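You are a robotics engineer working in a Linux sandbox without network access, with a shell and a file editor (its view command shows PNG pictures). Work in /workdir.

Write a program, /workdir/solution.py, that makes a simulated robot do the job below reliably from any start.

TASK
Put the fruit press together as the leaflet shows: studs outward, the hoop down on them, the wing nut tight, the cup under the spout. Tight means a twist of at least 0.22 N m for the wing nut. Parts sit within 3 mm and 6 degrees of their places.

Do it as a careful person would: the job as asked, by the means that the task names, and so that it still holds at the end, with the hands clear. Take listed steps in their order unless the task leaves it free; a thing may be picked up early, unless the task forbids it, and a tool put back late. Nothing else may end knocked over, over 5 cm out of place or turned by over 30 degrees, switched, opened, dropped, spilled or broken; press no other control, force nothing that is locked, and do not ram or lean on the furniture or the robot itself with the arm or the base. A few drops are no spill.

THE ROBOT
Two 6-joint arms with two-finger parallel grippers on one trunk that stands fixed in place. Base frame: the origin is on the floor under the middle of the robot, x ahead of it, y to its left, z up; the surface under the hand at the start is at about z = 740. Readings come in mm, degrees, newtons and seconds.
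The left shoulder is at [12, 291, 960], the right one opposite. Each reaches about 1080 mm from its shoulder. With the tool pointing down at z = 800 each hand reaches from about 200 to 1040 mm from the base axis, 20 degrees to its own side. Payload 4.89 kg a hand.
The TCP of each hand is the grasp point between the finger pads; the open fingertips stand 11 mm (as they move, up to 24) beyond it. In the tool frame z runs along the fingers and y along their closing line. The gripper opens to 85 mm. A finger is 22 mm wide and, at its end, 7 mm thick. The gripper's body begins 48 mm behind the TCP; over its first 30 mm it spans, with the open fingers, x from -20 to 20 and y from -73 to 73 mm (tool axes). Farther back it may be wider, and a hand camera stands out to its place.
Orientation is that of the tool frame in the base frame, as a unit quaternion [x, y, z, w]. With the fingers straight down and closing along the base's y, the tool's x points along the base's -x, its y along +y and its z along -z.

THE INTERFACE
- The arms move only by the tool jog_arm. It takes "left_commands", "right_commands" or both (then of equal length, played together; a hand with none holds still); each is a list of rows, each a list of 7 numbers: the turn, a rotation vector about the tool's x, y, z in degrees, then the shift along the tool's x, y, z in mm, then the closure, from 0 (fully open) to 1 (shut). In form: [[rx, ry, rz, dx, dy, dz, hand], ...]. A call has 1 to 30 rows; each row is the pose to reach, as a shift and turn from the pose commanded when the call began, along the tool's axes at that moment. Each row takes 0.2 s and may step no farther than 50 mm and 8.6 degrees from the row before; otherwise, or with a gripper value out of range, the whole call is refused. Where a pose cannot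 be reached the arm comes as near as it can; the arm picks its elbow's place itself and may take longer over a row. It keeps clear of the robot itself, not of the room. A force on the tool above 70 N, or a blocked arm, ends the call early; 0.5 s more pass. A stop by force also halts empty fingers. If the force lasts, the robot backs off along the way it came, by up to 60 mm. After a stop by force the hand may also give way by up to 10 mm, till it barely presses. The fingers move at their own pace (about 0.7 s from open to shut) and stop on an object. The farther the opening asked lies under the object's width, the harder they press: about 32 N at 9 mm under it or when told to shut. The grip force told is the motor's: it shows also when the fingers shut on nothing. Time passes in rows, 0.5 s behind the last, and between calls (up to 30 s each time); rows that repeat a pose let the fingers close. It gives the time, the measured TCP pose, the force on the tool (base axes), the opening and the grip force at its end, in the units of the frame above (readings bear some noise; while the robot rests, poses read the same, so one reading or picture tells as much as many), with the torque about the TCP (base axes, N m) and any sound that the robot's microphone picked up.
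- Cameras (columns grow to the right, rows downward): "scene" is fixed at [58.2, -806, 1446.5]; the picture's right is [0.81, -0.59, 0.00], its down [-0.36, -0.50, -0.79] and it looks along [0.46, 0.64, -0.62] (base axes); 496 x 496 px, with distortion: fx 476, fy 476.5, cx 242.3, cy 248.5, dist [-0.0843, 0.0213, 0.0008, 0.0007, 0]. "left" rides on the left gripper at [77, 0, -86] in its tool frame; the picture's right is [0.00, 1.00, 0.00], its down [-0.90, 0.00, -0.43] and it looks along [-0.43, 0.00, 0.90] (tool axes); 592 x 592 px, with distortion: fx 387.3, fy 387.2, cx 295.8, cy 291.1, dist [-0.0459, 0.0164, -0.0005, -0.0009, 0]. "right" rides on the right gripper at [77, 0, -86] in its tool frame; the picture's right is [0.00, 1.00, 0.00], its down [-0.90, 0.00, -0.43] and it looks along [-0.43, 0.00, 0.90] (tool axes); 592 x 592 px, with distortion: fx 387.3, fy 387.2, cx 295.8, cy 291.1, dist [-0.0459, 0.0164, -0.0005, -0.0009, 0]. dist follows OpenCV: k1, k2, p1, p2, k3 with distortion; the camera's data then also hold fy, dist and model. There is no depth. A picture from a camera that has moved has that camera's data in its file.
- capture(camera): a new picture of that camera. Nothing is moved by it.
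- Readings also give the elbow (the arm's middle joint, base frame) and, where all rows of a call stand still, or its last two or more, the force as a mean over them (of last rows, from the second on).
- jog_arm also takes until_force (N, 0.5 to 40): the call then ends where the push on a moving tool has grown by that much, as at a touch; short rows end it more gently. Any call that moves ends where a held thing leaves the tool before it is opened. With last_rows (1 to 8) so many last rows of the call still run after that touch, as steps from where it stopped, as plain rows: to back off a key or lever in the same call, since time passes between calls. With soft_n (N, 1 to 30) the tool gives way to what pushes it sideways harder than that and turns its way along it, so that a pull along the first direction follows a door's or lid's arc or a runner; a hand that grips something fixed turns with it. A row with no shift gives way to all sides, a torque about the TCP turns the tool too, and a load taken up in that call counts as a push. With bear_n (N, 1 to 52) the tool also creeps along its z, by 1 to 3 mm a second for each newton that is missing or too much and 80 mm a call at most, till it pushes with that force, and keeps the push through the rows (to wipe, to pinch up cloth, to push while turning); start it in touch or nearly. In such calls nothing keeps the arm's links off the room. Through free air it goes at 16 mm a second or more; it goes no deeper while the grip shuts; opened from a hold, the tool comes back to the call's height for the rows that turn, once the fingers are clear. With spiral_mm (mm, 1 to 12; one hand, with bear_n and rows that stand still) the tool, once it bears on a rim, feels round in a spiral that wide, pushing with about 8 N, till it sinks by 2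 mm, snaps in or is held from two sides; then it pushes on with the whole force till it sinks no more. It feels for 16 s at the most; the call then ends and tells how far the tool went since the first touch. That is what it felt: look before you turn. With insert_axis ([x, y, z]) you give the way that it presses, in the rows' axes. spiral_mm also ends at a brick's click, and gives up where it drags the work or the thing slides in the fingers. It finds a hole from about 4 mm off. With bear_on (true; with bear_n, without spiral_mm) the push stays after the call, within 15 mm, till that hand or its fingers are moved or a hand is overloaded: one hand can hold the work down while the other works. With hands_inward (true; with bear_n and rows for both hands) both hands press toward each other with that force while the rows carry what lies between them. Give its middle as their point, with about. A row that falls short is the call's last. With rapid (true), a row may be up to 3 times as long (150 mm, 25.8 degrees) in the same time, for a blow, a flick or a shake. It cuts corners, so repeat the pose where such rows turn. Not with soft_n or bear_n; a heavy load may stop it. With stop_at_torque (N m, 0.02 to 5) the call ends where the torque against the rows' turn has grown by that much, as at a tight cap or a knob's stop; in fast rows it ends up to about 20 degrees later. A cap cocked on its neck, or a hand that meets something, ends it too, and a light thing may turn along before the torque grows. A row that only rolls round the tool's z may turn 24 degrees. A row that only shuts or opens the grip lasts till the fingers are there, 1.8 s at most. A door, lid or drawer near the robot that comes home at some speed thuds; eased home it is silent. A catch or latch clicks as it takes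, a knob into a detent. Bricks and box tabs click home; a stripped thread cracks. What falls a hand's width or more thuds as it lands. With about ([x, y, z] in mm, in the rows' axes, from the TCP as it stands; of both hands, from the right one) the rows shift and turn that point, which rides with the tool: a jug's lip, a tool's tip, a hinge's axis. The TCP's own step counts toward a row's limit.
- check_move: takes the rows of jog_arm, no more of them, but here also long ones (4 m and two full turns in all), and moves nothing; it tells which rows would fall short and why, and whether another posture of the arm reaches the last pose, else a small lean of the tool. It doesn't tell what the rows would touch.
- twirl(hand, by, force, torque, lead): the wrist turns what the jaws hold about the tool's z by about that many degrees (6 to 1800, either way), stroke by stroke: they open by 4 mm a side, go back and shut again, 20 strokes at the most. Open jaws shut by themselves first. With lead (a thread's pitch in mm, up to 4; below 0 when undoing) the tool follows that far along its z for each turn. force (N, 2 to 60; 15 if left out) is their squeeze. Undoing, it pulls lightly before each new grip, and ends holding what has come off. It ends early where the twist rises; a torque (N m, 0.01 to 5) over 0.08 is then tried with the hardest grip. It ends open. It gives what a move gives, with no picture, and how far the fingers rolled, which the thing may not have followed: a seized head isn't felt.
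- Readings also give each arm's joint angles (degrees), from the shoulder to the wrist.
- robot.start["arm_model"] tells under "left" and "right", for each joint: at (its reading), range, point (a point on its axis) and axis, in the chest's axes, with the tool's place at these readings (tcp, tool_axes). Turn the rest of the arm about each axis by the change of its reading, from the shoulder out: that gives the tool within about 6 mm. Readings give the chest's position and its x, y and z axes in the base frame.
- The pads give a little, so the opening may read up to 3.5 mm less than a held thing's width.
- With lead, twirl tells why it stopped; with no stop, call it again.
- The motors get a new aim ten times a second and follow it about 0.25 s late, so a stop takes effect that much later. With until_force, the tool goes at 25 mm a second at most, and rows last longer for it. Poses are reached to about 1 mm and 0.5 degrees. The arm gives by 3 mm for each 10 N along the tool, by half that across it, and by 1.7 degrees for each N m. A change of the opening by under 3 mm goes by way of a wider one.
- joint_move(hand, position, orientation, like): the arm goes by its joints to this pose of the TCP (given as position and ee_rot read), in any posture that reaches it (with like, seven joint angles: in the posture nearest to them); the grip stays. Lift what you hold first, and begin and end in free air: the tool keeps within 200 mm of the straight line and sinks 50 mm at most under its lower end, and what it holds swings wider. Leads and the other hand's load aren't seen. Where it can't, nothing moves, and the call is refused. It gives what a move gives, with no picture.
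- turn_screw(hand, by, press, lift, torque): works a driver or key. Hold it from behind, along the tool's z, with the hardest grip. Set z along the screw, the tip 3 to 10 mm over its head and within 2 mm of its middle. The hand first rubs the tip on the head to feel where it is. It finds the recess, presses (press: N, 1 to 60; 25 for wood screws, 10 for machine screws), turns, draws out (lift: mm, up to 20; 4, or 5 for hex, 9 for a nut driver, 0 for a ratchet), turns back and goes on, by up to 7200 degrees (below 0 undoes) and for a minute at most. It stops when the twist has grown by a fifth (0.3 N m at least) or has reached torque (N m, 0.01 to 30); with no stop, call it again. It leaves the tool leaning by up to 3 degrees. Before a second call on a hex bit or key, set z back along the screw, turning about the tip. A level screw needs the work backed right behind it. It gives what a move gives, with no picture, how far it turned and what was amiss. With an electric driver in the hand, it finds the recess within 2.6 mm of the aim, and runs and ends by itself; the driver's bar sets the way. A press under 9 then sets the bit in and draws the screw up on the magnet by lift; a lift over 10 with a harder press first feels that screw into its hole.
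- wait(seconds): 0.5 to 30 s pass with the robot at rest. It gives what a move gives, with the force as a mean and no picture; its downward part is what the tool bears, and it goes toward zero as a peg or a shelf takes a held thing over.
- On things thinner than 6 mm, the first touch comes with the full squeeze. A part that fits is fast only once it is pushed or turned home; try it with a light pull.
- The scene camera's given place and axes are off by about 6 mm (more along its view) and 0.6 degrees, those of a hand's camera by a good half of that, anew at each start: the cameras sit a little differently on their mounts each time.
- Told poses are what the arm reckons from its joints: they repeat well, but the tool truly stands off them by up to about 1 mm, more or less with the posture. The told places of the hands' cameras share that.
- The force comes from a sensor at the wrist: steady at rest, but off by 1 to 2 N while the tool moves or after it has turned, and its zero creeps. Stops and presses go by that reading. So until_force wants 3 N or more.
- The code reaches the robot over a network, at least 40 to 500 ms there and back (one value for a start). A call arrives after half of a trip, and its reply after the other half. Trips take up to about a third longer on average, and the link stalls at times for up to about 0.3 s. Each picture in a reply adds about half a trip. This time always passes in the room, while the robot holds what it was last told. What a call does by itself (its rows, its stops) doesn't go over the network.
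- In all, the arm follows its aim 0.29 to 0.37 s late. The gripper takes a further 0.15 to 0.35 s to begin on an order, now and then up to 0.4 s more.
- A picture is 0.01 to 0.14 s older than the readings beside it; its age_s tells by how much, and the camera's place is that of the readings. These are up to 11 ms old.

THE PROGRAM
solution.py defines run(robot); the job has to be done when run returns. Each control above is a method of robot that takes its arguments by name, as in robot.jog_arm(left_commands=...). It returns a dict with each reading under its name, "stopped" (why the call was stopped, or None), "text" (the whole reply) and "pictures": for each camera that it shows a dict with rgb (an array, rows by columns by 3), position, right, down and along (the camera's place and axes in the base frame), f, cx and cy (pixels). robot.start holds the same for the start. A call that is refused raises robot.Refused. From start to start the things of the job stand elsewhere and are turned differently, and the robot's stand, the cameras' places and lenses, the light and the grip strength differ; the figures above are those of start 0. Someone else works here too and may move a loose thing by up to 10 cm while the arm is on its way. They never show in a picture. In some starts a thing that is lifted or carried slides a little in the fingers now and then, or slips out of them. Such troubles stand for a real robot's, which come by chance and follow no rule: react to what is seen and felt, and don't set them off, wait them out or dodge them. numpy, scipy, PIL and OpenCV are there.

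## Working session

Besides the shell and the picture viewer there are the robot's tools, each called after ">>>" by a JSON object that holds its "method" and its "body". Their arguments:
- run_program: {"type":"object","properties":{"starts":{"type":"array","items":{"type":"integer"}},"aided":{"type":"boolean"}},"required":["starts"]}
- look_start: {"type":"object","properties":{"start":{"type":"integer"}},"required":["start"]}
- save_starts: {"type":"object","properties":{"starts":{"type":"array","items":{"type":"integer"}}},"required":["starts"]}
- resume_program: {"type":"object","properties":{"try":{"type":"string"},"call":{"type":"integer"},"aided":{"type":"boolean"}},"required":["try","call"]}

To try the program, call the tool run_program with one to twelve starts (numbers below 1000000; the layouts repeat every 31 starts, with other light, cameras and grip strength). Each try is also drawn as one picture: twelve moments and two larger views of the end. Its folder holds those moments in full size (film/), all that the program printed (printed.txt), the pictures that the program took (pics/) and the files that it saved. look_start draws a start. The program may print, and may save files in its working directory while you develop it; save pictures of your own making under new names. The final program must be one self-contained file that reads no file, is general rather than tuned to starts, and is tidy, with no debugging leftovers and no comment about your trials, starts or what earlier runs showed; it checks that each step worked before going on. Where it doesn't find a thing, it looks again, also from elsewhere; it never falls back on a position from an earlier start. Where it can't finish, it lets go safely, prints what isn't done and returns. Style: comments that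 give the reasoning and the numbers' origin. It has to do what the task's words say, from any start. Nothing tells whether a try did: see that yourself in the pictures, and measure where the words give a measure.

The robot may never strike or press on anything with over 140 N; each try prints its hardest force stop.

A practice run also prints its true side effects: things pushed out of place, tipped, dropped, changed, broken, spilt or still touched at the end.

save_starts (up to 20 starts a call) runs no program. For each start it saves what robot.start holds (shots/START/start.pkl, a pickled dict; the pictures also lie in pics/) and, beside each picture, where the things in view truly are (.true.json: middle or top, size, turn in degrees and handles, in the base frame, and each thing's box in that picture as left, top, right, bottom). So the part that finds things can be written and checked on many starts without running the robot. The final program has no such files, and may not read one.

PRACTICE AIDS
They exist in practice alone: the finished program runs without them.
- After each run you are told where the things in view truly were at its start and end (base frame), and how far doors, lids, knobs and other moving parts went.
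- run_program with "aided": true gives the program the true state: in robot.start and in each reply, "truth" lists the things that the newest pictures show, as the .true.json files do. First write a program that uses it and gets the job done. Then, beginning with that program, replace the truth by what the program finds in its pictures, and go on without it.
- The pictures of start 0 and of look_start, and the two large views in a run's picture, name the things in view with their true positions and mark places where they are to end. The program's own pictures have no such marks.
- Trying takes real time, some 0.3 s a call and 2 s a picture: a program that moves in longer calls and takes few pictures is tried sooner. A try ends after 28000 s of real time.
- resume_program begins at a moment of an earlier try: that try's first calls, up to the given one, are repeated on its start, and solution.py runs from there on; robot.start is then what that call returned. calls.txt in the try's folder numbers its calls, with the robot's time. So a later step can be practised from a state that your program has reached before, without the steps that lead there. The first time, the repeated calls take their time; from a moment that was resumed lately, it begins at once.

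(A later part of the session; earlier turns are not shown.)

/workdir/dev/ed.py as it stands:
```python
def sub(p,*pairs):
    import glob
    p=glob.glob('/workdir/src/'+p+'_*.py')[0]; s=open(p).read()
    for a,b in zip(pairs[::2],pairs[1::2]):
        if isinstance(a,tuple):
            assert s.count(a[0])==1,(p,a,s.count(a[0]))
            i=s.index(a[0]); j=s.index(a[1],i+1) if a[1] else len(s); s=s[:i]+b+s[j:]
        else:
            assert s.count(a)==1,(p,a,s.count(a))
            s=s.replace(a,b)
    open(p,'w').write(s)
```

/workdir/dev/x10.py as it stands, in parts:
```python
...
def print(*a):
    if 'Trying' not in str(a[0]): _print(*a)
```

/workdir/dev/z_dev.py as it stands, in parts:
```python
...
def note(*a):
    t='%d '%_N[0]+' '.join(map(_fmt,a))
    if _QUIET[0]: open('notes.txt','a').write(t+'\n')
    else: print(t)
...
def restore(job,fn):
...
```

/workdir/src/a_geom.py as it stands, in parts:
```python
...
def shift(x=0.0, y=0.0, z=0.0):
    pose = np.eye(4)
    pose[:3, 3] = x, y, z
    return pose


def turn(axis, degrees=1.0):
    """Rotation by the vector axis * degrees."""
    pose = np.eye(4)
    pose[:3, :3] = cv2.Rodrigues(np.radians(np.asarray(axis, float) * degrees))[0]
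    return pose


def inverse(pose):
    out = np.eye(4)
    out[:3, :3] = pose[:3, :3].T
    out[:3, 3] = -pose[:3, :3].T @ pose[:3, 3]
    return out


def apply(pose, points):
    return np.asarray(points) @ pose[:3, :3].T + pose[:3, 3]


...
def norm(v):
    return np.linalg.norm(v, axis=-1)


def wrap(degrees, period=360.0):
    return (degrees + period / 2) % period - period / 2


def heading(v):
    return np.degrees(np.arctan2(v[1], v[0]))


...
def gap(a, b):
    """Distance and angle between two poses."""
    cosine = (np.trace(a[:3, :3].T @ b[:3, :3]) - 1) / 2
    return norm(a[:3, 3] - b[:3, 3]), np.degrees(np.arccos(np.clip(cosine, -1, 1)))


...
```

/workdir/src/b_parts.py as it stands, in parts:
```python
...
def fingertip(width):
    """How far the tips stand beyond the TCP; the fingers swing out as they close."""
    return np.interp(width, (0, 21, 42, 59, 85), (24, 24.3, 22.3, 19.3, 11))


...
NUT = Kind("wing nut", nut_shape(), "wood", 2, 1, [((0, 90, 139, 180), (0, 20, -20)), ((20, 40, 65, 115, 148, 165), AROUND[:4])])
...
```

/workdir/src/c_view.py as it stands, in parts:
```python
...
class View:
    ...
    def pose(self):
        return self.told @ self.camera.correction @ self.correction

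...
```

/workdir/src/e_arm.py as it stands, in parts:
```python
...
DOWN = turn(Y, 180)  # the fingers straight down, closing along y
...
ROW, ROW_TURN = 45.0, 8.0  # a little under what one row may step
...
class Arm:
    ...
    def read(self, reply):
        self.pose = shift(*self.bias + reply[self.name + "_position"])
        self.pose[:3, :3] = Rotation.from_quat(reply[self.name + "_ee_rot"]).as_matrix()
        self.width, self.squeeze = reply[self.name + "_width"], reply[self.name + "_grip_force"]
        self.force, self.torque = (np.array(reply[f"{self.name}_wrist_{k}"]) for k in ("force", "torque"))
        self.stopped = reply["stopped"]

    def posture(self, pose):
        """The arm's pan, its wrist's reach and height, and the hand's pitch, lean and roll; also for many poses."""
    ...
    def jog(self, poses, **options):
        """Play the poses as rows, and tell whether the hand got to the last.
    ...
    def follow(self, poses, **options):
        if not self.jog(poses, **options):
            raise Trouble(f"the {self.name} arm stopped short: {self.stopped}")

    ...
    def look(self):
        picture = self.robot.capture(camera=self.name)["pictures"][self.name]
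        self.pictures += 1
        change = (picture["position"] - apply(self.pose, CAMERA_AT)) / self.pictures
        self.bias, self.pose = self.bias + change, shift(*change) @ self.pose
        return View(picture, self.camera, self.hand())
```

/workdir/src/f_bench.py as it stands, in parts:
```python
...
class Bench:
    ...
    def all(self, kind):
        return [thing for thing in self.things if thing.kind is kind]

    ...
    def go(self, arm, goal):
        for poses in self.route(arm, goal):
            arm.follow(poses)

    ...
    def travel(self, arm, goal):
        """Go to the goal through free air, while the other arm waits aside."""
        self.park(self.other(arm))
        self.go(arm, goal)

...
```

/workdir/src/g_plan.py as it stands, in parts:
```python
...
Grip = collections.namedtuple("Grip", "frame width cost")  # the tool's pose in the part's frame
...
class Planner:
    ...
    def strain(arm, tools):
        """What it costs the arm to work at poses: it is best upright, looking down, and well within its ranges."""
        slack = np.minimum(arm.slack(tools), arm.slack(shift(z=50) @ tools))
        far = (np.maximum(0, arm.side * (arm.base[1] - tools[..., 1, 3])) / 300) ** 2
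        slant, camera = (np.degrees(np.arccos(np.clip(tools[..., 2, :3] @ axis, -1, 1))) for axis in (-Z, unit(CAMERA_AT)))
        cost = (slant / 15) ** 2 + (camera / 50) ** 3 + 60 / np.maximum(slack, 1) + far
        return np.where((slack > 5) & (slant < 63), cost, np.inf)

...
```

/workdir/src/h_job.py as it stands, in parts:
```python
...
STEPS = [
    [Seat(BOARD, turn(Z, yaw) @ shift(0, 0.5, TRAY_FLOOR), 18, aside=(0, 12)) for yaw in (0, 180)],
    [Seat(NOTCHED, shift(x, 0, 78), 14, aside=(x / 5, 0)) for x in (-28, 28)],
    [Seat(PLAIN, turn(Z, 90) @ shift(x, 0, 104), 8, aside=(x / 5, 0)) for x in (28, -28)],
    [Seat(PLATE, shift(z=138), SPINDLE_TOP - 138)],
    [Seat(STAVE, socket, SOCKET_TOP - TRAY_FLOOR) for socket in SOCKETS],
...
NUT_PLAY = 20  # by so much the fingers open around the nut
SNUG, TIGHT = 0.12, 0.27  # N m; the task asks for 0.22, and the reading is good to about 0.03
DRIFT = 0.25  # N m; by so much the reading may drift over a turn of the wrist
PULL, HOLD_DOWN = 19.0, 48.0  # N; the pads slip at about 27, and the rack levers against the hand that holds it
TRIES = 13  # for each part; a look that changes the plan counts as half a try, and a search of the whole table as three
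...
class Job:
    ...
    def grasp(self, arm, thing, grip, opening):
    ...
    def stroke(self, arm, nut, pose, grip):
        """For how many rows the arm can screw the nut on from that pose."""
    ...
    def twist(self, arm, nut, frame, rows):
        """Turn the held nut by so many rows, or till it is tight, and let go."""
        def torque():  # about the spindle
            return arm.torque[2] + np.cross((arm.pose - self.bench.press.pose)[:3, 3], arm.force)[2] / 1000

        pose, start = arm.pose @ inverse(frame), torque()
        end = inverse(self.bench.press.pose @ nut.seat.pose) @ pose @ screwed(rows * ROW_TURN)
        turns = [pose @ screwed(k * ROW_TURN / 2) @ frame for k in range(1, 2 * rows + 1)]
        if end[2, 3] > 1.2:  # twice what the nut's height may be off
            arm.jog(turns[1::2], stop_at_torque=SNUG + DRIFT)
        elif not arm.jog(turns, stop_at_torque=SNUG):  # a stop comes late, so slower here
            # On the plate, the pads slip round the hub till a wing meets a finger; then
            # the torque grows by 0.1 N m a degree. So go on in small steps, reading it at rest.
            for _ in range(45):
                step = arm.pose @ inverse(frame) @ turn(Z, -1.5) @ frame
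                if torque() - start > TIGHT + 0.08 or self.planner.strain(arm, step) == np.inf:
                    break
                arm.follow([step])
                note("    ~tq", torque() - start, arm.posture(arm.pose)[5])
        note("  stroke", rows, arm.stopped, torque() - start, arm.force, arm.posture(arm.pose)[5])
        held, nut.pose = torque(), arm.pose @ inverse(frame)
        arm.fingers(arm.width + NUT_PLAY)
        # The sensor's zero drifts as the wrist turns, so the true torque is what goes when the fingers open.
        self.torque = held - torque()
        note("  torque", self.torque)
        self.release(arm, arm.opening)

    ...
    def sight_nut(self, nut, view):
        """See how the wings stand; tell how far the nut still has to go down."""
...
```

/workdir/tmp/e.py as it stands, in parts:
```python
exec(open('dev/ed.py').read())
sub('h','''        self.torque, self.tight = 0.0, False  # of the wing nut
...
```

```bash
cd /workdir && cat src/e_arm.py; cat dev/build.sh dev/final.sh; cat dev/x11.py
```

```text
# --------------------------------------------------------------------------
# The arms
# --------------------------------------------------------------------------

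DOWN = turn(Y, 180)  # the fingers straight down, closing along y
OPEN = 85.0
CAMERA_AT = np.array([77.0, 0, -86])
# Link lengths, read from robot.start["arm_model"].
UPPER_ARM, FOREARM, WRIST_OFFSET, WRIST_LINK, TOOL_LENGTH = 425.0, 392.2, 134.0, 100.0, 242.0
LINK_RADIUS = 68.0  # balls this big, around the joints, hold all of the arm
SHOULDER_ROOM = 80.0  # the robot stops a hand that comes nearer than this to its own shoulder
HAND_BALLS = [(0, 20, -30), (0, -20, -30), (35, 0, -100), (0, 0, -100), (0, 0, -170)]
TRUNK = Body(Shape(200).box(-150, 110, -300, 300, 0, 1500).finish(), np.eye(4))  # as check_move tells of it
ROW, ROW_TURN = 45.0, 8.0  # a little under what one row may step
STIFFNESS = 1.8  # N for each mm that the hand is held back, as measured
TOUCH = 4.0  # N; the force reads up to 2 N off while the tool moves


def line(start, end, step=ROW, degrees=ROW_TURN):
    """Poses along the straight way, without the first."""
    distance, turned = gap(start, end)
    count = int(max(distance / step, turned / degrees)) + 1
    change = rotvec(inverse(start) @ end)
    return [shift(*(end - start)[:3, 3] * k / count) @ start @ turn(change, k / count) for k in range(1, count + 1)]


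def away(tool):
    """The steepest way for the open fingers to leave what is between them."""
    return unit(Z - tool[2, 1] * tool[:3, 1])


class Arm:
    """One arm with its hand and camera: what it reaches, and its simplest moves."""

    def __init__(self, robot, name):
        self.robot, self.name = robot, name
        self.side = 1 if name == "left" else -1
        self.base = np.add(robot.start["chest position"], robot.start["arm_model"][name]["point"][0])
        self.camera = Camera()
        self.bias, self.pictures = np.zeros(3), 0  # the tool's reading is up to 1 mm off the camera's told place
        self.read(robot.start)
        self.opening = min(self.width, OPEN)  # the width last asked for
        self.load = self.hold = None  # the thing it holds, and its pose in the tool frame

    def read(self, reply):
        self.pose = shift(*self.bias + reply[self.name + "_position"])
        self.pose[:3, :3] = Rotation.from_quat(reply[self.name + "_ee_rot"]).as_matrix()
        self.width, self.squeeze = reply[self.name + "_width"], reply[self.name + "_grip_force"]
        self.force, self.torque = (np.array(reply[f"{self.name}_wrist_{k}"]) for k in ("force", "torque"))
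        self.stopped = reply["stopped"]

    def posture(self, pose):
        """The arm's pan, its wrist's reach and height, and the hand's pitch, lean and roll; also for many poses."""
        x, y, z = (pose[..., :3, 3] - TOOL_LENGTH * pose[..., :3, 2] - self.base).T
        out = np.sqrt(np.maximum(x ** 2 + y ** 2 - WRIST_OFFSET ** 2, 1.0))
        pan = np.arctan2(y, x) + self.side * np.arctan2(WRIST_OFFSET, out)
        east, north, up, _ = np.swapaxes((pose @ DOWN).T, 0, 1)
        ahead, across = np.cos(pan) * east + np.sin(pan) * north, np.cos(pan) * north - np.sin(pan) * east
        pitch, lean, roll = np.arctan2(ahead[2], up[2]), -np.arcsin(np.clip(across[2], -1, 1)), np.arctan2(across[0], across[1])
        return np.array([np.degrees(pan), out - WRIST_LINK * np.cos(pitch), z + WRIST_LINK * np.sin(pitch),
                         *np.degrees([pitch, lean, roll])]).T

    def tool(self, posture):
        pan, out, up, pitch, lean, roll = posture
        return (shift(*self.base) @ turn(Z, pan) @ shift(out, -self.side * WRIST_OFFSET, up) @ turn(Y, pitch)
                @ shift(WRIST_LINK) @ turn(X, lean) @ turn(Z, roll) @ DOWN @ shift(z=TOOL_LENGTH))

    def slack(self, pose):
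        """How far, in mm or degrees, the pose lies within the joints' ranges; also for many poses."""
        pan, out, up, pitch, lean, roll = self.posture(pose).T
        stretch = np.hypot(out, up)
        return np.min([UPPER_ARM + FOREARM - 4 - stretch, stretch - 172, out - 40, 173 - abs(roll),
                       120 - abs(pan), 75 - abs(lean), 100 - abs(pitch + 20)], axis=0).T

    def joints(self, pose):
        """Points along the arm, the last four on its wrist; the elbow is always up."""
        pan, out, up = self.posture(pose)[:3]
        stretch = np.hypot(out, up)
        cosine = (UPPER_ARM ** 2 + stretch ** 2 - FOREARM ** 2) / (2 * UPPER_ARM * stretch)
        rise = np.arctan2(up, out) + np.arccos(np.clip(cosine, -1, 1))
        elbow, wrist = UPPER_ARM * np.array([np.cos(rise), 0, np.sin(rise)]), np.array([out, 0, up])
        inward = -self.side * WRIST_OFFSET * Y
        links = np.vstack([np.linspace(0, elbow, 6) + inward, np.linspace(elbow, wrist, 6), wrist + inward / 2, wrist + inward])
        return np.vstack([apply(shift(*self.base) @ turn(Z, pan), links), apply(pose, -TOOL_LENGTH * Z)])

    def sweep(self, start, end):
        """Poses from start to end that change the posture evenly, so that no joint meets its stop."""
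        first, last = self.posture(start), self.posture(end)
        for count in itertools.count(len(line(start, end))):
            poses = [self.tool(posture) for posture in np.linspace(first, last, count + 1)]
            if all(distance < ROW and turned < ROW_TURN for distance, turned in map(gap, poses, poses[1:])):
                return poses[1:]

    def jog(self, poses, **options):
        """Play the poses as rows, and tell whether the hand got to the last.

        Rows count from the pose last commanded, but are reckoned here from the
        one measured: so each call makes up for the error of the one before.
        """
        closure = 1 - self.opening / OPEN
        for first in range(0, len(poses), 20):  # so few rows turn by less than 180 degrees
            batch = line(self.pose, poses[first]) + poses[first + 1:first + 20]
            steps = [inverse(self.pose) @ pose for pose in batch + batch[-1:]]
            rows = [np.r_[rotvec(step), step[:3, 3], closure].round(4).tolist() for step in steps]
            self.read(self.robot.jog_arm(**{self.name + "_commands": rows}, **options))
            if self.load:
                self.load.pose = self.pose @ self.hold
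            distance, turned = gap(self.pose, batch[-1])
            if self.stopped or distance > 12 or turned > 3:
                return False
        return True

    def follow(self, poses, **options):
        if not self.jog(poses, **options):
            raise Trouble(f"the {self.name} arm stopped short: {self.stopped}")

    def move(self, pose, step=ROW, **options):
        self.follow(line(self.pose, pose, step), **options)

    def fingers(self, opening):
        self.opening = float(np.clip(opening, 0, OPEN))
        self.read(self.robot.jog_arm(**{self.name + "_commands": [[0] * 6 + [1 - self.opening / OPEN]]}))

    @property
    def gripping(self):
        return self.width > self.opening + 1.2 and self.squeeze > 2

    def weigh(self):
        self.read(self.robot.wait(seconds=1))
        return -self.force[2]

    def hangs_lower(self, by):
        self.hold = inverse(self.pose) @ shift(z=-by) @ self.pose @ self.hold

    def hand(self, pose=None):
        return Body(hand_shape(round(self.width)), self.pose if pose is None else pose)

    def look(self):
        picture = self.robot.capture(camera=self.name)["pictures"][self.name]
        self.pictures += 1
        change = (picture["position"] - apply(self.pose, CAMERA_AT)) / self.pictures
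        self.bias, self.pose = self.bias + change, shift(*change) @ self.pose
        return View(picture, self.camera, self.hand())
#!/bin/bash
# dev build: src + recorder (+ experiment file)
cd /workdir; { for f in src/[a-z]_*.py; do cat $f; echo; echo; done; cat dev/z_dev.py; [ -n "$1" ] && cat "$@"; } > solution.py; python -m py_compile solution.py && python -m pyflakes solution.py 2>/dev/null | head
#!/bin/bash
cd /workdir; python - <<'P'
import glob,re
t='\n\n'.join(open(f).read().rstrip('\n')+'\n' for f in sorted(glob.glob('src/[a-z]_*.py')))
L=[l for l in t.split('\n') if not re.match(r'\s*(note\(|snapshot\(self\))',l) and not l.endswith('# DEV')]
open('solution.py','w').write('\n'.join(L))
P
python -m py_compile solution.py && python dev/flakes.py solution.py; grep -n "note(\|DEV\|debug" solution.py; wc solution.py; cp solution.py tmp/final_latest.py
# practice only: just the stack and the nut
del STEPS[7], STEPS[4:6]
```

```bash
cd /workdir && dev/build.sh dev/x12.py; echo "040_start1139 324 cont -35 4 0.3" > tmp/variant.txt
```

```text
(no output)
```

>>> {"method": "resume_program", "body": {"try": "040_start1139", "call": 324, "aided": true}}

```text
start 1139: the program ran to its end; ended at 753 s after 43 calls; force stops 0; side effects: none; picture: runs/042_start1139/film.png
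truly, at the start (base frame, mm): press base middle [770.0, -56.0, 825.0], turned -90.0 degrees; basket stave middle [731.0, 476.0, 789.0], turned 79.0 degrees; basket stave middle [601.0, 152.0, 799.0], turned -76.0 degrees; basket stave middle [816.0, 143.0, 789.0], turned -95.0 degrees; basket stave middle [715.0, 320.0, 789.0], turned -49.0 degrees; basket stave middle [559.0, -25.0, 789.0], turned -66.0 degrees; basket stave middle [738.0, 215.0, 789.0], turned 47.0 degrees; basket stave middle [528.0, 333.0, 789.0], turned 14.0 degrees; basket stave middle [703.0, 156.0, 789.0], turned -116.0 degrees; basket stave middle [955.0, 51.0, 789.0], turned -173.0 degrees; basket stave middle [647.0, 454.0, 789.0], turned -38.0 degrees; iron hoop middle [973.0, 298.0, 748.0], turned -162.0 degrees; half round board middle [604.0, -319.0, 754.0], turned 3.0 degrees; notched block middle [857.0, -306.0, 757.0], turned -110.0 degrees; plain block middle [853.0, -423.0, 757.0], turned -13.0 degrees; half round board middle [682.0, -511.0, 754.0], turned -66.0 degrees
truly, at the end (base frame, mm): press base middle [770.0, -56.0, 825.0], turned -90.0 degrees; basket stave middle [731.0, 476.0, 789.0], turned 79.0 degrees; basket stave middle [601.0, 152.0, 799.0], turned -76.0 degrees; basket stave middle [816.0, 143.0, 789.0], turned -95.0 degrees; basket stave middle [715.0, 320.0, 789.0], turned -49.0 degrees; basket stave middle [738.0, 215.0, 789.0], turned 47.0 degrees; basket stave middle [528.0, 333.0, 789.0], turned 14.0 degrees; basket stave middle [703.0, 156.0, 789.0], turned -116.0 degrees; basket stave middle [955.0, 51.0, 789.0], turned -173.0 degrees; basket stave middle [647.0, 454.0, 789.0], turned -38.0 degrees; iron hoop middle [973.0, 298.0, 748.0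], turned -162.0 degrees; half round board middle [731.0, -20.0, 818.0], turned 90.0 degrees; notched block middle [770.0, 7.0, 835.0], turned -89.0 degrees; plain block middle [798.0, -21.0, 861.0], turned 0.0 degrees; half round board middle [807.0, -21.0, 818.0], turned -90.0 degrees; notched block middle [770.0, -49.0, 835.0], turned 90.0 degrees
yaw 37 ha 0 -39 0 | no -27 0 0 | pl 1 28 1 | ha 0 38 0
rows 41 w 24.5 start 0.00
97 24.5 -0.00 stopped in row 5 (right hand): the torque grew by the amount asked; the commanded pose is now the measured one ha 0 -39 0 | no -27 0 0 | pl 1 28 1 | ha 1 38 0
98 0.16; 99 0.18; 100 0.24; 102 0.18; 103 0.16; 105 0.27; zero -0.00 net 0.27
yaw 114 ha 0 -39 0 | no -27 0 0 | pl 1 28 0 | ha 1 37 0
back -21 -19 -20 -23 -20 -16 -23 -16 -25 -20 -17 -26
zero -0.02 net -0.24
yaw 130 ha 0 -39 0 | no -27 0 1 | pl 1 28 0 | ha 1 37 0 | no 29 0 0
```

```bash
cd /workdir && echo "040_start1139 324 cont -35 4 0.45" > tmp/variant.txt
```

```text
(no output)
```

>>> {"method": "resume_program", "body": {"try": "040_start1139", "call": 324, "aided": true}}

```text
start 1139: the program ran to its end; ended at 754 s after 43 calls; force stops 0; side effects: none; picture: runs/043_start1139/film.png
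truly, at the start (base frame, mm): press base middle [770.0, -56.0, 825.0], turned -90.0 degrees; basket stave middle [731.0, 476.0, 789.0], turned 79.0 degrees; basket stave middle [601.0, 152.0, 799.0], turned -76.0 degrees; basket stave middle [816.0, 143.0, 789.0], turned -95.0 degrees; basket stave middle [715.0, 320.0, 789.0], turned -49.0 degrees; basket stave middle [559.0, -25.0, 789.0], turned -66.0 degrees; basket stave middle [738.0, 215.0, 789.0], turned 47.0 degrees; basket stave middle [528.0, 333.0, 789.0], turned 14.0 degrees; basket stave middle [703.0, 156.0, 789.0], turned -116.0 degrees; basket stave middle [955.0, 51.0, 789.0], turned -173.0 degrees; basket stave middle [647.0, 454.0, 789.0], turned -38.0 degrees; iron hoop middle [973.0, 298.0, 748.0], turned -162.0 degrees; half round board middle [604.0, -319.0, 754.0], turned 3.0 degrees; notched block middle [857.0, -306.0, 757.0], turned -110.0 degrees; plain block middle [853.0, -423.0, 757.0], turned -13.0 degrees; half round board middle [682.0, -511.0, 754.0], turned -66.0 degrees
truly, at the end (base frame, mm): press base middle [770.0, -56.0, 825.0], turned -90.0 degrees; basket stave middle [731.0, 476.0, 789.0], turned 79.0 degrees; basket stave middle [601.0, 152.0, 799.0], turned -76.0 degrees; basket stave middle [816.0, 143.0, 789.0], turned -95.0 degrees; basket stave middle [715.0, 320.0, 789.0], turned -49.0 degrees; basket stave middle [738.0, 215.0, 789.0], turned 47.0 degrees; basket stave middle [528.0, 333.0, 789.0], turned 14.0 degrees; basket stave middle [703.0, 156.0, 789.0], turned -116.0 degrees; basket stave middle [955.0, 51.0, 789.0], turned -173.0 degrees; basket stave middle [647.0, 454.0, 789.0], turned -38.0 degrees; iron hoop middle [973.0, 298.0, 748.0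], turned -162.0 degrees; half round board middle [731.0, -20.0, 818.0], turned 90.0 degrees; notched block middle [771.0, 7.0, 835.0], turned -90.0 degrees; plain block middle [798.0, -21.0, 861.0], turned 0.0 degrees; half round board middle [808.0, -22.0, 818.0], turned -90.0 degrees; notched block middle [771.0, -49.0, 835.0], turned 90.0 degrees
yaw 37 ha 0 -39 0 | no -27 0 0 | pl 1 28 1 | ha 0 38 0
rows 41 w 24.5 start -0.00
118 24.7 -0.05 stopped in row 11 (right hand): the torque grew by the amount asked; the commanded pose is now the measured one ha 0 -39 0 | no -27 0 0 | pl 1 28 0 | ha 1 38 1
119 0.31; 120 0.20; 122 0.47; 123 0.45; 125 0.60; 126 0.61; zero 0.00 net 0.61
yaw 94 ha 0 -39 0 | no -27 1 -1 | pl 2 28 -1 | ha 2 37 0
back -24 -28 -39 -45 -39 -44 -55 -36 -26 -23 -40 -28
zero -0.01 net -0.27
yaw 109 ha 0 -39 0 | no -27 1 0 | pl 1 28 0 | ha 2 38 0 | no 29 1 0
```

```bash
cd /workdir && python - <<'P'
exec(open('dev/ed.py').read())
sub('h', '''            # On the plate, the pads slip round the hub till a wing meets a finger; then
            # the torque grows by 0.1 N m a degree. So go on in small steps, reading it at rest.
            for _ in range(45):
''', '''            # On the plate the torque grows over some 50 degrees. They are turned in one
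            # go, since the blocks creep a little whenever the nut stops and starts under load.
            done = round(abs(arm.posture(arm.pose)[5] - arm.posture(pose @ frame)[5]) / (ROW_TURN / 2))
            arm.jog(turns[done:], stop_at_torque=FIRM)
            # A stop lets the torque go; small steps build it up again, to be read at rest.
            for _ in range(45):
''', '''SNUG, TIGHT = 0.12, 0.27  # N m; the task asks for 0.22, and the reading is good to about 0.03
''', '''SNUG, TIGHT = 0.12, 0.27  # N m; the task asks for 0.22, and the reading is good to about 0.03
FIRM = 0.4  # N m; the peaks of a turning nut lie about 0.1 above what it then holds
''')
P
cat dev/z_dev.py | head -80; head -c 1500 runs/043_start1139/calls.txt; tail -n 45 runs/043_start1139/calls.txt | cut -c1-220
```

```text
# ================= DEV ONLY
import pickle as _pk, time as _tm, os as _os, sys as _sys, traceback as _tb
np.set_printoptions(suppress=True, precision=1, linewidth=200)
cv2.setNumThreads(1)
_N=[0]; _LOG=[]; _CLK=[0.]; _QUIET=[True]
def _fmt(x):
    if isinstance(x,(float,np.floating)): return '%.2f'%x
    if isinstance(x,np.ndarray): return '['+' '.join('%.1f'%v for v in x.ravel()).replace('-0.0','0').replace('0.0','0')+']' if 0 else '['+' '.join('%g'%(round(float(v),1)+0) for v in x.ravel())+']'
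    return str(x)
def note(*a):
    t='%d '%_N[0]+' '.join(map(_fmt,a))
    if _QUIET[0]: open('notes.txt','a').write(t+'\n')
    else: print(t)
def snapshot(job,name='snap'):
    if not _QUIET[0]: return
    _JOB[:]=[job]
    b=job.bench; seats=[s for ss in STEPS for s in ss]
    _pk.dump(dict(things=[(t.kind.name,t.pose,seats.index(t.seat) if t.seat else None,t.lead) for t in b.things],table=b.table.shape.corners,middle=b.middle,
        cams=[(a.camera.correction,a.camera.casts) for a in b.arms],arms=[(a.bias,a.pictures,a.hold,b.things.index(a.load) if a.load in b.things else None,a.opening) for a in b.arms]),open(name+'%d.pkl'%_N[0],'wb'))
    if name=='snap': note('snap t=%.0f'%_CLK[0])
def restore(job,fn):
    d=_pk.load(open(fn,'rb')); b=job.bench; seats=[s for ss in STEPS for s in ss]
    K={k.name:k for k in list(globals().values()) if isinstance(k,Kind)}
    for n,p,s,l in d['things']:
        t=Thing(K[n],p); t.seat=None if s is None else seats[s]; t.lead=l; b.things.append(t)
    b.press=b.things[0]; lo,hi=d['table'].min(0),d['table'].max(0); b.middle=d['middle']
    b.table=Body(Shape(200).box(lo[0],hi[0],lo[1],hi[1],lo[2],hi[2]).finish(),np.eye(4))
    for a,(c,k) in zip(b.arms,d['cams']): a.camera.correction,a.camera.casts=c,k
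    for a,(bi,n,h,l,o) in zip(b.arms,d.get('arms',[])):
        a.pose=shift(*bi-a.bias)@a.pose; a.bias,a.pictures,a.hold,a.load,a.opening=bi,n,h,None if l is None else b.things[l],o
_JOB=[]; _look=Arm.look
def _look2(s):
    v=_look(s)
    if _JOB and _QUIET[0]: _os.makedirs('at',exist_ok=True); snapshot(_JOB[0],'at/')
    return v
Arm.look=_look2
def _strip(r):
    r=dict(r)
    if r.get('pictures'): r['pictures']={k:{a:b for a,b in v.items() if a!='rgb'} for k,v in r['pictures'].items()}
    return r
class _Rec:
    def __init__(s,robot):
        s._r=robot; s.start=robot.start; s.Refused=robot.Refused; s._f=open('log.pkl','wb'); _pk.dump(('start',{},_strip(s.start)),s._f)
    def __getattr__(s,name):
        def call(**kw):
            try: r=getattr(s._r,name)(**kw)
            except s.Refused as e: note('REFUSED',name,e); _pk.dump((name,kw,str(e)),s._f); raise
            _N[0]+=1; _CLK[0]=r.get('clock',_CLK[0]); s.last=r
            _pk.dump((name,kw,_strip(r)),s._f); s._f.flush()
            if r.get('stopped') and 'until_force' not in kw and 'stop_at_torque' not in kw: note('STOPPED',r['stopped'])
            return r
        return call
_run=run
def run(robot):
    t0=_tm.time(); c0=_tm.process_time(); robot=_Rec(robot)
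    try:
        if 'experiment' in globals(): experiment(robot)
        else: _run(robot)
    except Exception: note('EXC',_tb.format_exc()[-900:]); print(_tb.format_exc()[-300:])
    note('END real %.0f cpu %.0f clock %.0f'%(_tm.time()-t0,_tm.process_time()-c0,_CLK[0]))
DEBUG=[]
1 0.1 s capture
2 0.2 s capture
3 0.4 s capture
4 3.9 s jog_arm
5 6.8 s jog_arm
6 6.9 s capture
7 10.3 s jog_arm
8 10.5 s capture
9 14.4 s jog_arm
10 14.4 s capture
11 19.7 s jog_arm
12 24.7 s jog_arm
13 26.6 s jog_arm
14 26.6 s capture
15 29.8 s jog_arm
16 29.8 s capture
17 33.7 s jog_arm
18 33.8 s capture
19 37.1 s jog_arm
20 37.2 s capture
21 39.8 s jog_arm
22 39.9 s capture
23 42.9 s jog_arm
24 43.0 s capture
25 45.4 s jog_arm
26 45.5 s capture
27 48.3 s jog_arm
28 48.4 s capture
29 51.8 s jog_arm
30 51.9 s capture
31 54.1 s jog_arm
32 54.3 s capture
33 57.6 s jog_arm
34 61.1 s jog_arm
35 61.2 s capture
36 63.8 s jog_arm
37 63.9 s capture
38 66.3 s jog_arm
39 66.7 s capture
40 69.1 s jog_arm
41 69.2 s capture
42 72.6 s jog_arm
43 72.7 s capture
44 105.0 s jog_arm
45 105.1 s capture
46 106.7 s jog_arm
47 108.0 s jog_arm
48 110.5 s jog_arm
49 112.0 s jog_arm
50 113.5 s jog_arm
51 117.7 s jog_arm
52 121.0 s jog_arm
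53 121.1 s capture
54 124.4 s jog_arm
55 124.4 s capture
56 127.7 s jog_arm
57 127.8 s capture
58 132.0 s jog_arm
59 132.0 s capture
60 133.7 s jog_arm
61 134.9 s jog_arm
62 137.3 s jog_arm
63 138.6 s jog_arm
64 140.1 s jog_arm
65 145.4 s jog_arm
66 146.5 s jog_arm
67 148.6 s jog_arm
68 148.7 s capture
69 151.0 s jog_arm
70 152.7 s jog_arm
71 153.8 s jog_arm
72 158.7 s jog_arm
73 160.0 s jog_arm
74 161.9 s jog_arm
75 163.6 s jog_arm
76 163.7 s capture
77 167.8 s jog_arm
78 169.9 s jog_arm
79 170.0 s capture
80 171.4 s jog_arm
81 172.7 s jog_arm
82 175.2 s jog_arm
323 683.7 s jog_arm
324 683.8 s capture
325 683.9 s capture
326 689.5 s jog_arm
327 694.4 s jog_arm
328 695.5 s jog_arm
329 697.4 s jog_arm
330 698.7 s jog_arm
331 701.0 s jog_arm
332 702.5 s jog_arm
333 707.4 s jog_arm
334 711.5 s jog_arm
335 712.5 s jog_arm
336 713.7 s jog_arm
337 714.8 s jog_arm
338 715.9 s jog_arm
339 717.0 s jog_arm
340 718.1 s jog_arm
341 719.4 s jog_arm
342 720.2 s jog_arm
343 722.1 s jog_arm
344 723.6 s jog_arm
345 723.7 s capture
346 728.0 s jog_arm
347 729.5 s jog_arm
348 730.8 s jog_arm
349 733.1 s jog_arm
350 734.7 s jog_arm
351 735.8 s jog_arm
352 736.9 s jog_arm
353 738.0 s jog_arm
354 739.0 s jog_arm
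355 740.1 s jog_arm
356 741.2 s jog_arm
357 742.3 s jog_arm
358 743.4 s jog_arm
359 744.5 s jog_arm
360 745.6 s jog_arm
361 746.7 s jog_arm
362 747.9 s jog_arm
363 749.1 s jog_arm
364 750.2 s jog_arm
365 752.1 s jog_arm
366 753.6 s jog_arm
367 753.7 s capture
```

```bash
cd /workdir && diff -r tmp/src_039 src; head -c 300 solution.py; grep -c "DEV ONLY" solution.py; ls -dt runs/* | head -3
```

```text
diff -r tmp/src_039/h_job.py src/h_job.py
42a43
> FIRM = 0.4  # N m; the peaks of a turning nut lie about 0.1 above what it then holds
336,337c337,341
<             # On the plate, the pads slip round the hub till a wing meets a finger; then
<             # the torque grows by 0.1 N m a degree. So go on in small steps, reading it at rest.
---
>             # On the plate the torque grows over some 50 degrees. They are turned in one
>             # go, since the blocks creep a little whenever the nut stops and starts under load.
>             done = round(abs(arm.posture(arm.pose)[5] - arm.posture(pose @ frame)[5]) / (ROW_TURN / 2))
>             arm.jog(turns[done:], stop_at_torque=FIRM)
>             # A stop lets the torque go; small steps build it up again, to be read at rest.
"""Put the fruit press together as its leaflet shows.

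Of the kit only shapes and colours are known, no places. The hands' cameras go
over the table, and the shapes are sought in their pictures and fitted to the
edges there; the same fits correct the cameras' mounts. Then the parts go in one
by one,1
runs/043_start1139
runs/042_start1139
runs/041_start1139
```

```bash
cd /workdir && python - <<'P'
import pickle
for r in ('042','043'):
    f=open(f'runs/{r}_start1139/log.pkl','rb'); L=[]
    try:
        while True: L.append(pickle.load(f))
    except EOFError: pass
    for i,(n,kw,rep) in enumerate(L[:18]):
        if n=='jog_arm':
            h='right' if 'right_commands' in kw else 'left'
            print(r,i,len(kw[h+'_commands']),kw.get('stop_at_torque'),rep[h+'_wrist_torque'],rep[h+'_wrist_force'],rep[h+'_joint angles'][-1],rep[h+'_width'],(rep['stopped'] or '')[:20])
P
```

```text
042 2 21 None [0.19, 0.36, -0.02] [1.7, -1.6, 1.1] 4.6 85.2 
042 3 21 None [0.24, 0.71, -0.04] [3.3, -2.4, 2.8] -153.9 85.2 
042 4 3 None [0.19, 0.66, -0.05] [3.1, -2.0, 2.1] -162.2 85.2 
042 5 1 None [0.24, 0.74, -0.05] [3.6, -2.4, 1.7] -162.2 45.1 
042 6 3 None [0.21, 0.69, -0.04] [3.2, -2.1, 2.3] -161.7 45.1 
042 7 8 None [0.0, -0.04, 0.0] [-0.3, 0.0, -0.1] -162.2 45.1 
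042 8 1 None [-0.03, 0.0, 0.0] [0.5, 3.0, -0.3] -162.2 24.5 
042 9 21 0.3 [-0.08, -0.13, 0.14] [-3.7, -1.6, -0.4] -82.2 24.5 
042 10 21 0.3 [-0.02, -0.05, 0.0] [-1.1, 0.3, -0.4] -65.6 24.5 stopped in row 5 (ri
042 11 2 None [0.0, -0.16, 0.16] [0.0, 1.0, 0.1] -64.6 24.5 
042 12 2 None [0.0, -0.22, 0.18] [-1.9, -0.2, 1.4] -63.4 24.5 
042 13 2 None [0.05, -0.14, 0.24] [-1.4, -0.8, 1.3] -61.7 24.7 
042 14 2 None [-0.02, -0.24, 0.18] [0.6, 1.0, -0.2] -60.4 24.7 
042 15 2 None [-0.02, -0.02, 0.16] [0.0, 0.2, -0.2] -58.7 24.7 
042 16 2 None [0.04, -0.21, 0.27] [-1.4, -0.3, 1.0] -57.2 24.7 
042 17 1 None [-0.04, -0.12, 0.0] [-0.7, 0.4, -0.3] -56.7 44.9 
043 2 21 None [0.16, 0.38, -0.02] [1.9, -1.5, 0.7] 4.7 85.2 
043 3 21 None [0.23, 0.72, -0.04] [3.4, -2.2, 2.3] -154.2 85.2 
043 4 2 None [0.25, 0.61, -0.04] [2.7, -2.4, 2.4] -161.8 85.2 
043 5 1 None [0.27, 0.7, -0.05] [3.3, -2.5, 2.2] -161.8 45.1 
043 6 3 None [0.2, 0.7, -0.03] [3.3, -2.1, 2.4] -161.8 45.1 
043 7 8 None [-0.01, -0.04, 0.0] [-0.3, 0.0, -0.1] -162.3 45.1 
043 8 1 None [0.03, 0.02, 0.0] [0.5, 2.8, -0.2] -162.3 24.5 
043 9 21 0.45 [-0.05, -0.08, 0.22] [-1.7, 3.1, -0.1] -82.7 24.5 
043 10 21 0.45 [-0.04, -0.08, -0.05] [-2.2, 0.2, 3.4] -44.0 24.7 stopped in row 11 (r
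043 11 2 None [0.15, -0.12, 0.31] [-1.1, -0.5, 0.8] -43.2 24.7 
043 12 2 None [-0.15, -0.22, 0.2] [-1.2, 0.0, -0.2] -42.2 24.7 
043 13 2 None [-0.1, -0.21, 0.47] [2.2, 1.8, -0.4] -40.6 24.7 
043 14 2 None [-0.27, -0.27, 0.45] [1.2, 1.2, -0.6] -39.2 24.7 
043 15 2 None [0.29, -0.05, 0.6] [-1.7, -1.1, 2.6] -37.7 24.7 
043 16 2 None [0.24, -0.06, 0.61] [-2.8, -1.8, 3.0] -36.3 24.7 
043 17 1 None [0.01, -0.18, 0.0] [-0.9, 0.0, -0.4] -35.3 45.1 
```

```bash
cd /workdir && python - <<'P'
exec(open('dev/ed.py').read())
s=open('src/h_job.py').read()
a=s.index('            # On the plate the torque grows over'); b=s.index('        note("  stroke"')
sub('h', s[a:b], '''            # On the plate the torque grows over some 50 degrees. They are turned in one
            # go, since the blocks creep a little whenever the nut stops and starts under load.
            done = np.argmin([gap(arm.pose, each)[1] for each in turns]) + 1
            arm.jog(turns[done:done + 20], stop_at_torque=FIRM)
            # A stop lets the torque go. Small steps build it up again, to be read at rest;
            # the nut moves by jerks, so one high reading is not enough.
            readings = [0]
            for _ in range(45):
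                step = arm.pose @ inverse(frame) @ turn(Z, -1.5) @ frame
                if min(readings[-2:]) > TIGHT + 0.03 or self.planner.strain(arm, step) == np.inf:
                    break
                arm.follow([step])
                readings.append(torque() - start)
                note("    ~tq", torque() - start, arm.posture(arm.pose)[5], arm.width)
''', '''FIRM = 0.4  # N m; the peaks of a turning nut lie about 0.1 above what it then holds
''', '''FIRM = 0.55  # N m; while the nut turns, the reading's peaks lie about 0.25 above what it holds at rest
''')
P
cat > dev/x13.py <<'E'
def experiment(robot):
    r,n,skew=open('/workdir/tmp/variant.txt').read().split()[:3]; skew=float(skew)
    job=Job(robot); restore(job,f'/workdir/runs/{r}/at/{n}.pkl'); b=job.bench; _QUIET[0]=False
    nut=b.all(NUT)[0]; nut.seat=STEPS[6][0]; arm=min(b.arms,key=lambda a:norm(a.pose[:3,3]-nut.centre))
    def stack():
        T=robot.last['truth']; P=[t for t in T if t['name']=='press base'][0]; F=shift(*P['centre'][:2],0)@turn(Z,P['yaw'])@shift(-36)
        return ' | '.join('%s %.0f %.0f %d'%(t['name'][:2],*apply(inverse(F),t['centre'])[:2],wrap(t['yaw']-P['yaw'],90)) for t in T if t['name'][:2] in('ha','no','pl'))
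    def torque(): return arm.torque[2]+np.cross((arm.pose-b.press.pose)[:3,3],arm.force)[2]/1000
    def take(skew,back=False):
        job.sight_nut(nut,arm.look()); print('yaw %.0f'%(heading(nut.pose[:,0])%180),stack())
        G=[Grip(turn(Z,yaw+skew)@shift(z=8)@DOWN@shift(z=-fingertip(24.6)),24.6,0) for yaw in (0,180)]
        S=[(job.stroke(arm,nut,nut.pose,g),g) for g in G]
        rows,g=min(S,key=lambda e:gap(arm.pose,nut.pose@e[1].frame)[1]) if back else max(S,key=lambda e:e[0])
        b.travel(arm,shift(z=50)@nut.pose@g.frame); job.grasp(arm,nut,g,44.6); return rows,g.frame
    rows,frame=take(skew); print('rows',rows,'w',arm.width,'roll %.0f'%arm.posture(arm.pose)[5])
    job.twist(arm,nut,frame,rows)
    rows,frame=take(35,True); o=[]
    for k in range(7):
        arm.follow([arm.pose@inverse(frame)@turn(Z,1.5)@frame]); o.append('%d'%(100*torque()))
    print('back',' '.join(o))
E
dev/build.sh dev/x13.py; echo "040_start1139 324 0" > tmp/variant.txt
```

```text
(no output)
```

>>> {"method": "resume_program", "body": {"try": "040_start1139", "call": 324, "aided": true}}

```text
start 1139: the program ran to its end; ended at 736 s after 28 calls; force stops 0; side effects: fp nut is still touched; picture: runs/044_start1139/film.png
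truly, at the start (base frame, mm): press base middle [770.0, -56.0, 825.0], turned -90.0 degrees; basket stave middle [731.0, 476.0, 789.0], turned 79.0 degrees; basket stave middle [601.0, 152.0, 799.0], turned -76.0 degrees; basket stave middle [816.0, 143.0, 789.0], turned -95.0 degrees; basket stave middle [715.0, 320.0, 789.0], turned -49.0 degrees; basket stave middle [559.0, -25.0, 789.0], turned -66.0 degrees; basket stave middle [738.0, 215.0, 789.0], turned 47.0 degrees; basket stave middle [528.0, 333.0, 789.0], turned 14.0 degrees; basket stave middle [703.0, 156.0, 789.0], turned -116.0 degrees; basket stave middle [955.0, 51.0, 789.0], turned -173.0 degrees; basket stave middle [647.0, 454.0, 789.0], turned -38.0 degrees; iron hoop middle [973.0, 298.0, 748.0], turned -162.0 degrees; half round board middle [604.0, -319.0, 754.0], turned 3.0 degrees; notched block middle [857.0, -306.0, 757.0], turned -110.0 degrees; plain block middle [853.0, -423.0, 757.0], turned -13.0 degrees; half round board middle [682.0, -511.0, 754.0], turned -66.0 degrees
truly, at the end (base frame, mm): press base middle [770.0, -56.0, 825.0], turned -90.0 degrees; basket stave middle [731.0, 476.0, 789.0], turned 79.0 degrees; basket stave middle [601.0, 152.0, 799.0], turned -76.0 degrees; basket stave middle [816.0, 143.0, 789.0], turned -95.0 degrees; basket stave middle [715.0, 320.0, 789.0], turned -49.0 degrees; basket stave middle [738.0, 215.0, 789.0], turned 47.0 degrees; basket stave middle [528.0, 333.0, 789.0], turned 14.0 degrees; basket stave middle [703.0, 156.0, 789.0], turned -116.0 degrees; basket stave middle [955.0, 51.0, 789.0], turned -173.0 degrees; basket stave middle [647.0, 454.0, 789.0], turned -38.0 degrees; iron hoop middle [973.0, 298.0, 748.0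], turned -162.0 degrees; half round board middle [731.0, -20.0, 818.0], turned 90.0 degrees; notched block middle [770.0, 7.0, 835.0], turned -90.0 degrees; plain block middle [798.0, -21.0, 861.0], turned 0.0 degrees; half round board middle [807.0, -22.0, 818.0], turned -90.0 degrees; notched block middle [771.0, -49.0, 835.0], turned 90.0 degrees
1   press [-0.2 0.3 -0.3 0 0 0] 0.80
1   nut 0.27 [-0.2 0.1 -0.2] 0.54
yaw 37 ha 0 -39 0 | no -27 0 0 | pl 1 28 1 | ha 0 38 0
7   width 24.70 24.60
rows 23 w 24.7 roll 17
10     ~tq 0.36 -119.99 23.50
11     ~tq 0.30 -121.58 23.50
11   stroke 23 None 0.30 [-0.7 -0.1 0.4] -121.58
12   torque 0.28
16   press [-0.8 0.2 0.2 0 0 0] 0.77
16   nut 0.11 [-0.3 0.2 -0.3] 0.67
yaw 105 ha 0 -39 0 | no -27 0 0 | pl 1 28 0 | ha 1 38 0
21   width 24.50 24.60
back -26 -24 -22 -24 -29 -33 -40
28 END real 91 cpu 1 clock 736
```

```bash
cd /workdir && echo "040_start1139 324 25" > tmp/variant.txt
```

```text
(no output)
```

>>> {"method": "resume_program", "body": {"try": "040_start1139", "call": 324, "aided": true}}

```text
start 1139: the program ran to its end; ended at 763 s after 51 calls; force stops 0; side effects: fp nut is still touched; picture: runs/045_start1139/film.png
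truly, at the start (base frame, mm): press base middle [770.0, -56.0, 825.0], turned -90.0 degrees; basket stave middle [731.0, 476.0, 789.0], turned 79.0 degrees; basket stave middle [601.0, 152.0, 799.0], turned -76.0 degrees; basket stave middle [816.0, 143.0, 789.0], turned -95.0 degrees; basket stave middle [715.0, 320.0, 789.0], turned -49.0 degrees; basket stave middle [559.0, -25.0, 789.0], turned -66.0 degrees; basket stave middle [738.0, 215.0, 789.0], turned 47.0 degrees; basket stave middle [528.0, 333.0, 789.0], turned 14.0 degrees; basket stave middle [703.0, 156.0, 789.0], turned -116.0 degrees; basket stave middle [955.0, 51.0, 789.0], turned -173.0 degrees; basket stave middle [647.0, 454.0, 789.0], turned -38.0 degrees; iron hoop middle [973.0, 298.0, 748.0], turned -162.0 degrees; half round board middle [604.0, -319.0, 754.0], turned 3.0 degrees; notched block middle [857.0, -306.0, 757.0], turned -110.0 degrees; plain block middle [853.0, -423.0, 757.0], turned -13.0 degrees; half round board middle [682.0, -511.0, 754.0], turned -66.0 degrees
truly, at the end (base frame, mm): press base middle [770.0, -56.0, 825.0], turned -90.0 degrees; basket stave middle [731.0, 476.0, 789.0], turned 79.0 degrees; basket stave middle [601.0, 152.0, 799.0], turned -76.0 degrees; basket stave middle [816.0, 143.0, 789.0], turned -95.0 degrees; basket stave middle [715.0, 320.0, 789.0], turned -49.0 degrees; basket stave middle [738.0, 215.0, 789.0], turned 47.0 degrees; basket stave middle [528.0, 333.0, 789.0], turned 14.0 degrees; basket stave middle [703.0, 156.0, 789.0], turned -116.0 degrees; basket stave middle [955.0, 51.0, 789.0], turned -173.0 degrees; basket stave middle [647.0, 454.0, 789.0], turned -38.0 degrees; iron hoop middle [973.0, 298.0, 748.0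], turned -162.0 degrees; half round board middle [731.0, -20.0, 818.0], turned 90.0 degrees; notched block middle [771.0, 7.0, 835.0], turned -92.0 degrees; plain block middle [798.0, -22.0, 861.0], turned -1.0 degrees; half round board middle [807.0, -22.0, 818.0], turned -90.0 degrees; notched block middle [770.0, -49.0, 835.0], turned 89.0 degrees
1   press [-0.2 0.3 -0.3 0 0 0] 0.79
1   nut 0.27 [-0.2 0.2 -0.2] 0.54
yaw 37 ha 0 -39 0 | no -27 0 0 | pl 1 28 1 | ha 0 38 0
7   width 23.30 24.60
rows 26 w 23.3 roll 42
10     ~tq -0.08 -107.31 24.70
11     ~tq -0.10 -109.09 24.50
12     ~tq -0.25 -110.38 24.50
13     ~tq -0.19 -112.16 24.00
14     ~tq -0.20 -113.61 24.00
15     ~tq -0.22 -115.17 24.00
16     ~tq -0.21 -116.59 23.50
17     ~tq -0.24 -118.13 23.30
18     ~tq -0.01 -119.33 23.30
19     ~tq 0.04 -120.72 23.30
20     ~tq 0.25 -121.93 23.30
21     ~tq 0.30 -123.22 23.30
22     ~tq 0.34 -124.81 23.50
23     ~tq 0.26 -126.24 23.50
24     ~tq 0.33 -127.81 23.50
25     ~tq 0.28 -129.33 24.00
26     ~tq 0.29 -130.74 24.00
27     ~tq 0.21 -132.50 24.00
28     ~tq 0.21 -133.74 24.50
29     ~tq 0.23 -135.39 24.50
30     ~tq 0.19 -136.88 24.50
31     ~tq 0.26 -138.51 24.70
32     ~tq 0.28 -139.63 24.70
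33     ~tq 0.44 -141.15 24.70
34     ~tq 0.55 -142.30 24.70
34   stroke 26 None 0.55 [-2.1 0.7 1.5] -142.30
35   torque 0.56
39   press [-0.3 0 0.2 0 0 0] 0.77
39   nut 0.41 [-0.1 0.2 -0.5] 0.67
yaw 95 ha 0 -39 0 | no -27 1 -2 | pl 2 28 -2 | ha 3 37 0
44   width 24.50 24.60
back -36 -27 -21 -44 -46 -45 -45
51 END real 200 cpu 1 clock 763
```

```bash
cd /workdir && python - <<'P'
exec(open('dev/ed.py').read())
s=open('src/h_job.py').read()
a=s.index('            # A stop lets the torque go.'); b=s.index('                arm.follow([step])')
sub('h', s[a:b], '''            # A stop lets the torque go. Steps build it up again, to be read at rest: longer ones
            # while the pads only slip round the hub. The nut moves by jerks, so it takes two high readings.
            readings = [SNUG]
            for _ in range(45):
                step = arm.pose @ inverse(frame) @ turn(Z, -4 if readings[-1] < SNUG else -1.5) @ frame
                if min(readings[-2:]) > TIGHT + 0.02 or self.planner.strain(arm, step) == np.inf:
                    break
''', 'SNUG, TIGHT = 0.12, 0.27', 'SNUG, TIGHT = 0.12, 0.25')
P
dev/build.sh dev/x13.py
```

```text
(no output)
```

>>> {"method": "resume_program", "body": {"try": "040_start1139", "call": 324, "aided": true}}

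```text
start 1139: the program ran to its end; ended at 745 s after 34 calls; force stops 0; side effects: fp nut is still touched; picture: runs/046_start1139/film.png
truly, at the start (base frame, mm): press base middle [770.0, -56.0, 825.0], turned -90.0 degrees; basket stave middle [731.0, 476.0, 789.0], turned 79.0 degrees; basket stave middle [601.0, 152.0, 799.0], turned -76.0 degrees; basket stave middle [816.0, 143.0, 789.0], turned -95.0 degrees; basket stave middle [715.0, 320.0, 789.0], turned -49.0 degrees; basket stave middle [559.0, -25.0, 789.0], turned -66.0 degrees; basket stave middle [738.0, 215.0, 789.0], turned 47.0 degrees; basket stave middle [528.0, 333.0, 789.0], turned 14.0 degrees; basket stave middle [703.0, 156.0, 789.0], turned -116.0 degrees; basket stave middle [955.0, 51.0, 789.0], turned -173.0 degrees; basket stave middle [647.0, 454.0, 789.0], turned -38.0 degrees; iron hoop middle [973.0, 298.0, 748.0], turned -162.0 degrees; half round board middle [604.0, -319.0, 754.0], turned 3.0 degrees; notched block middle [857.0, -306.0, 757.0], turned -110.0 degrees; plain block middle [853.0, -423.0, 757.0], turned -13.0 degrees; half round board middle [682.0, -511.0, 754.0], turned -66.0 degrees
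truly, at the end (base frame, mm): press base middle [770.0, -56.0, 825.0], turned -90.0 degrees; basket stave middle [731.0, 476.0, 789.0], turned 79.0 degrees; basket stave middle [601.0, 152.0, 799.0], turned -76.0 degrees; basket stave middle [816.0, 143.0, 789.0], turned -95.0 degrees; basket stave middle [715.0, 320.0, 789.0], turned -49.0 degrees; basket stave middle [738.0, 215.0, 789.0], turned 47.0 degrees; basket stave middle [528.0, 333.0, 789.0], turned 14.0 degrees; basket stave middle [703.0, 156.0, 789.0], turned -116.0 degrees; basket stave middle [955.0, 51.0, 789.0], turned -173.0 degrees; basket stave middle [647.0, 454.0, 789.0], turned -38.0 degrees; iron hoop middle [973.0, 298.0, 748.0], turned -162.0 degrees; half round board middle [731.0, -20.0, 818.0], turned 90.0 degrees; notched block middle [770.0, 7.0, 835.0], turned -90.0 degrees; plain block middle [798.0, -21.0, 861.0], turned 0.0 degrees; half round board middle [807.0, -22.0, 818.0], turned -90.0 degrees; notched block middle [771.0, -49.0, 835.0], turned 90.0 degrees
1   press [-0.2 0.3 -0.3 0 0 0] 0.80
1   nut 0.27 [-0.2 0.1 -0.2] 0.54
yaw 37 ha 0 -39 0 | no -27 0 0 | pl 1 28 1 | ha 0 38 0
7   width 23.30 24.60
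rows 26 w 23.3 roll 42
10     ~tq 0.02 -102.92 24.70
11     ~tq -0.03 -106.82 24.70
12     ~tq -0.04 -111.21 24.50
13     ~tq -0.17 -115.33 24.00
14     ~tq -0.15 -119.19 23.30
15     ~tq 0.24 -122.46 23.30
16     ~tq 0.34 -123.82 23.30
17     ~tq 0.35 -125.35 23.50
17   stroke 26 None 0.35 [-1.5 0.7 -0.3] -125.35
18   torque 0.30
22   press [-0.5 0 -0.1 0 0 0] 0.77
22   nut 0.11 [-0.3 0.2 -0.4] 0.67
yaw 100 ha 0 -39 0 | no -27 0 -1 | pl 2 28 0 | ha 2 37 0
27   width 24.50 24.60
back -21 -32 -32 -42 -40 -46 -37
34 END real 136 cpu 1 clock 745
```

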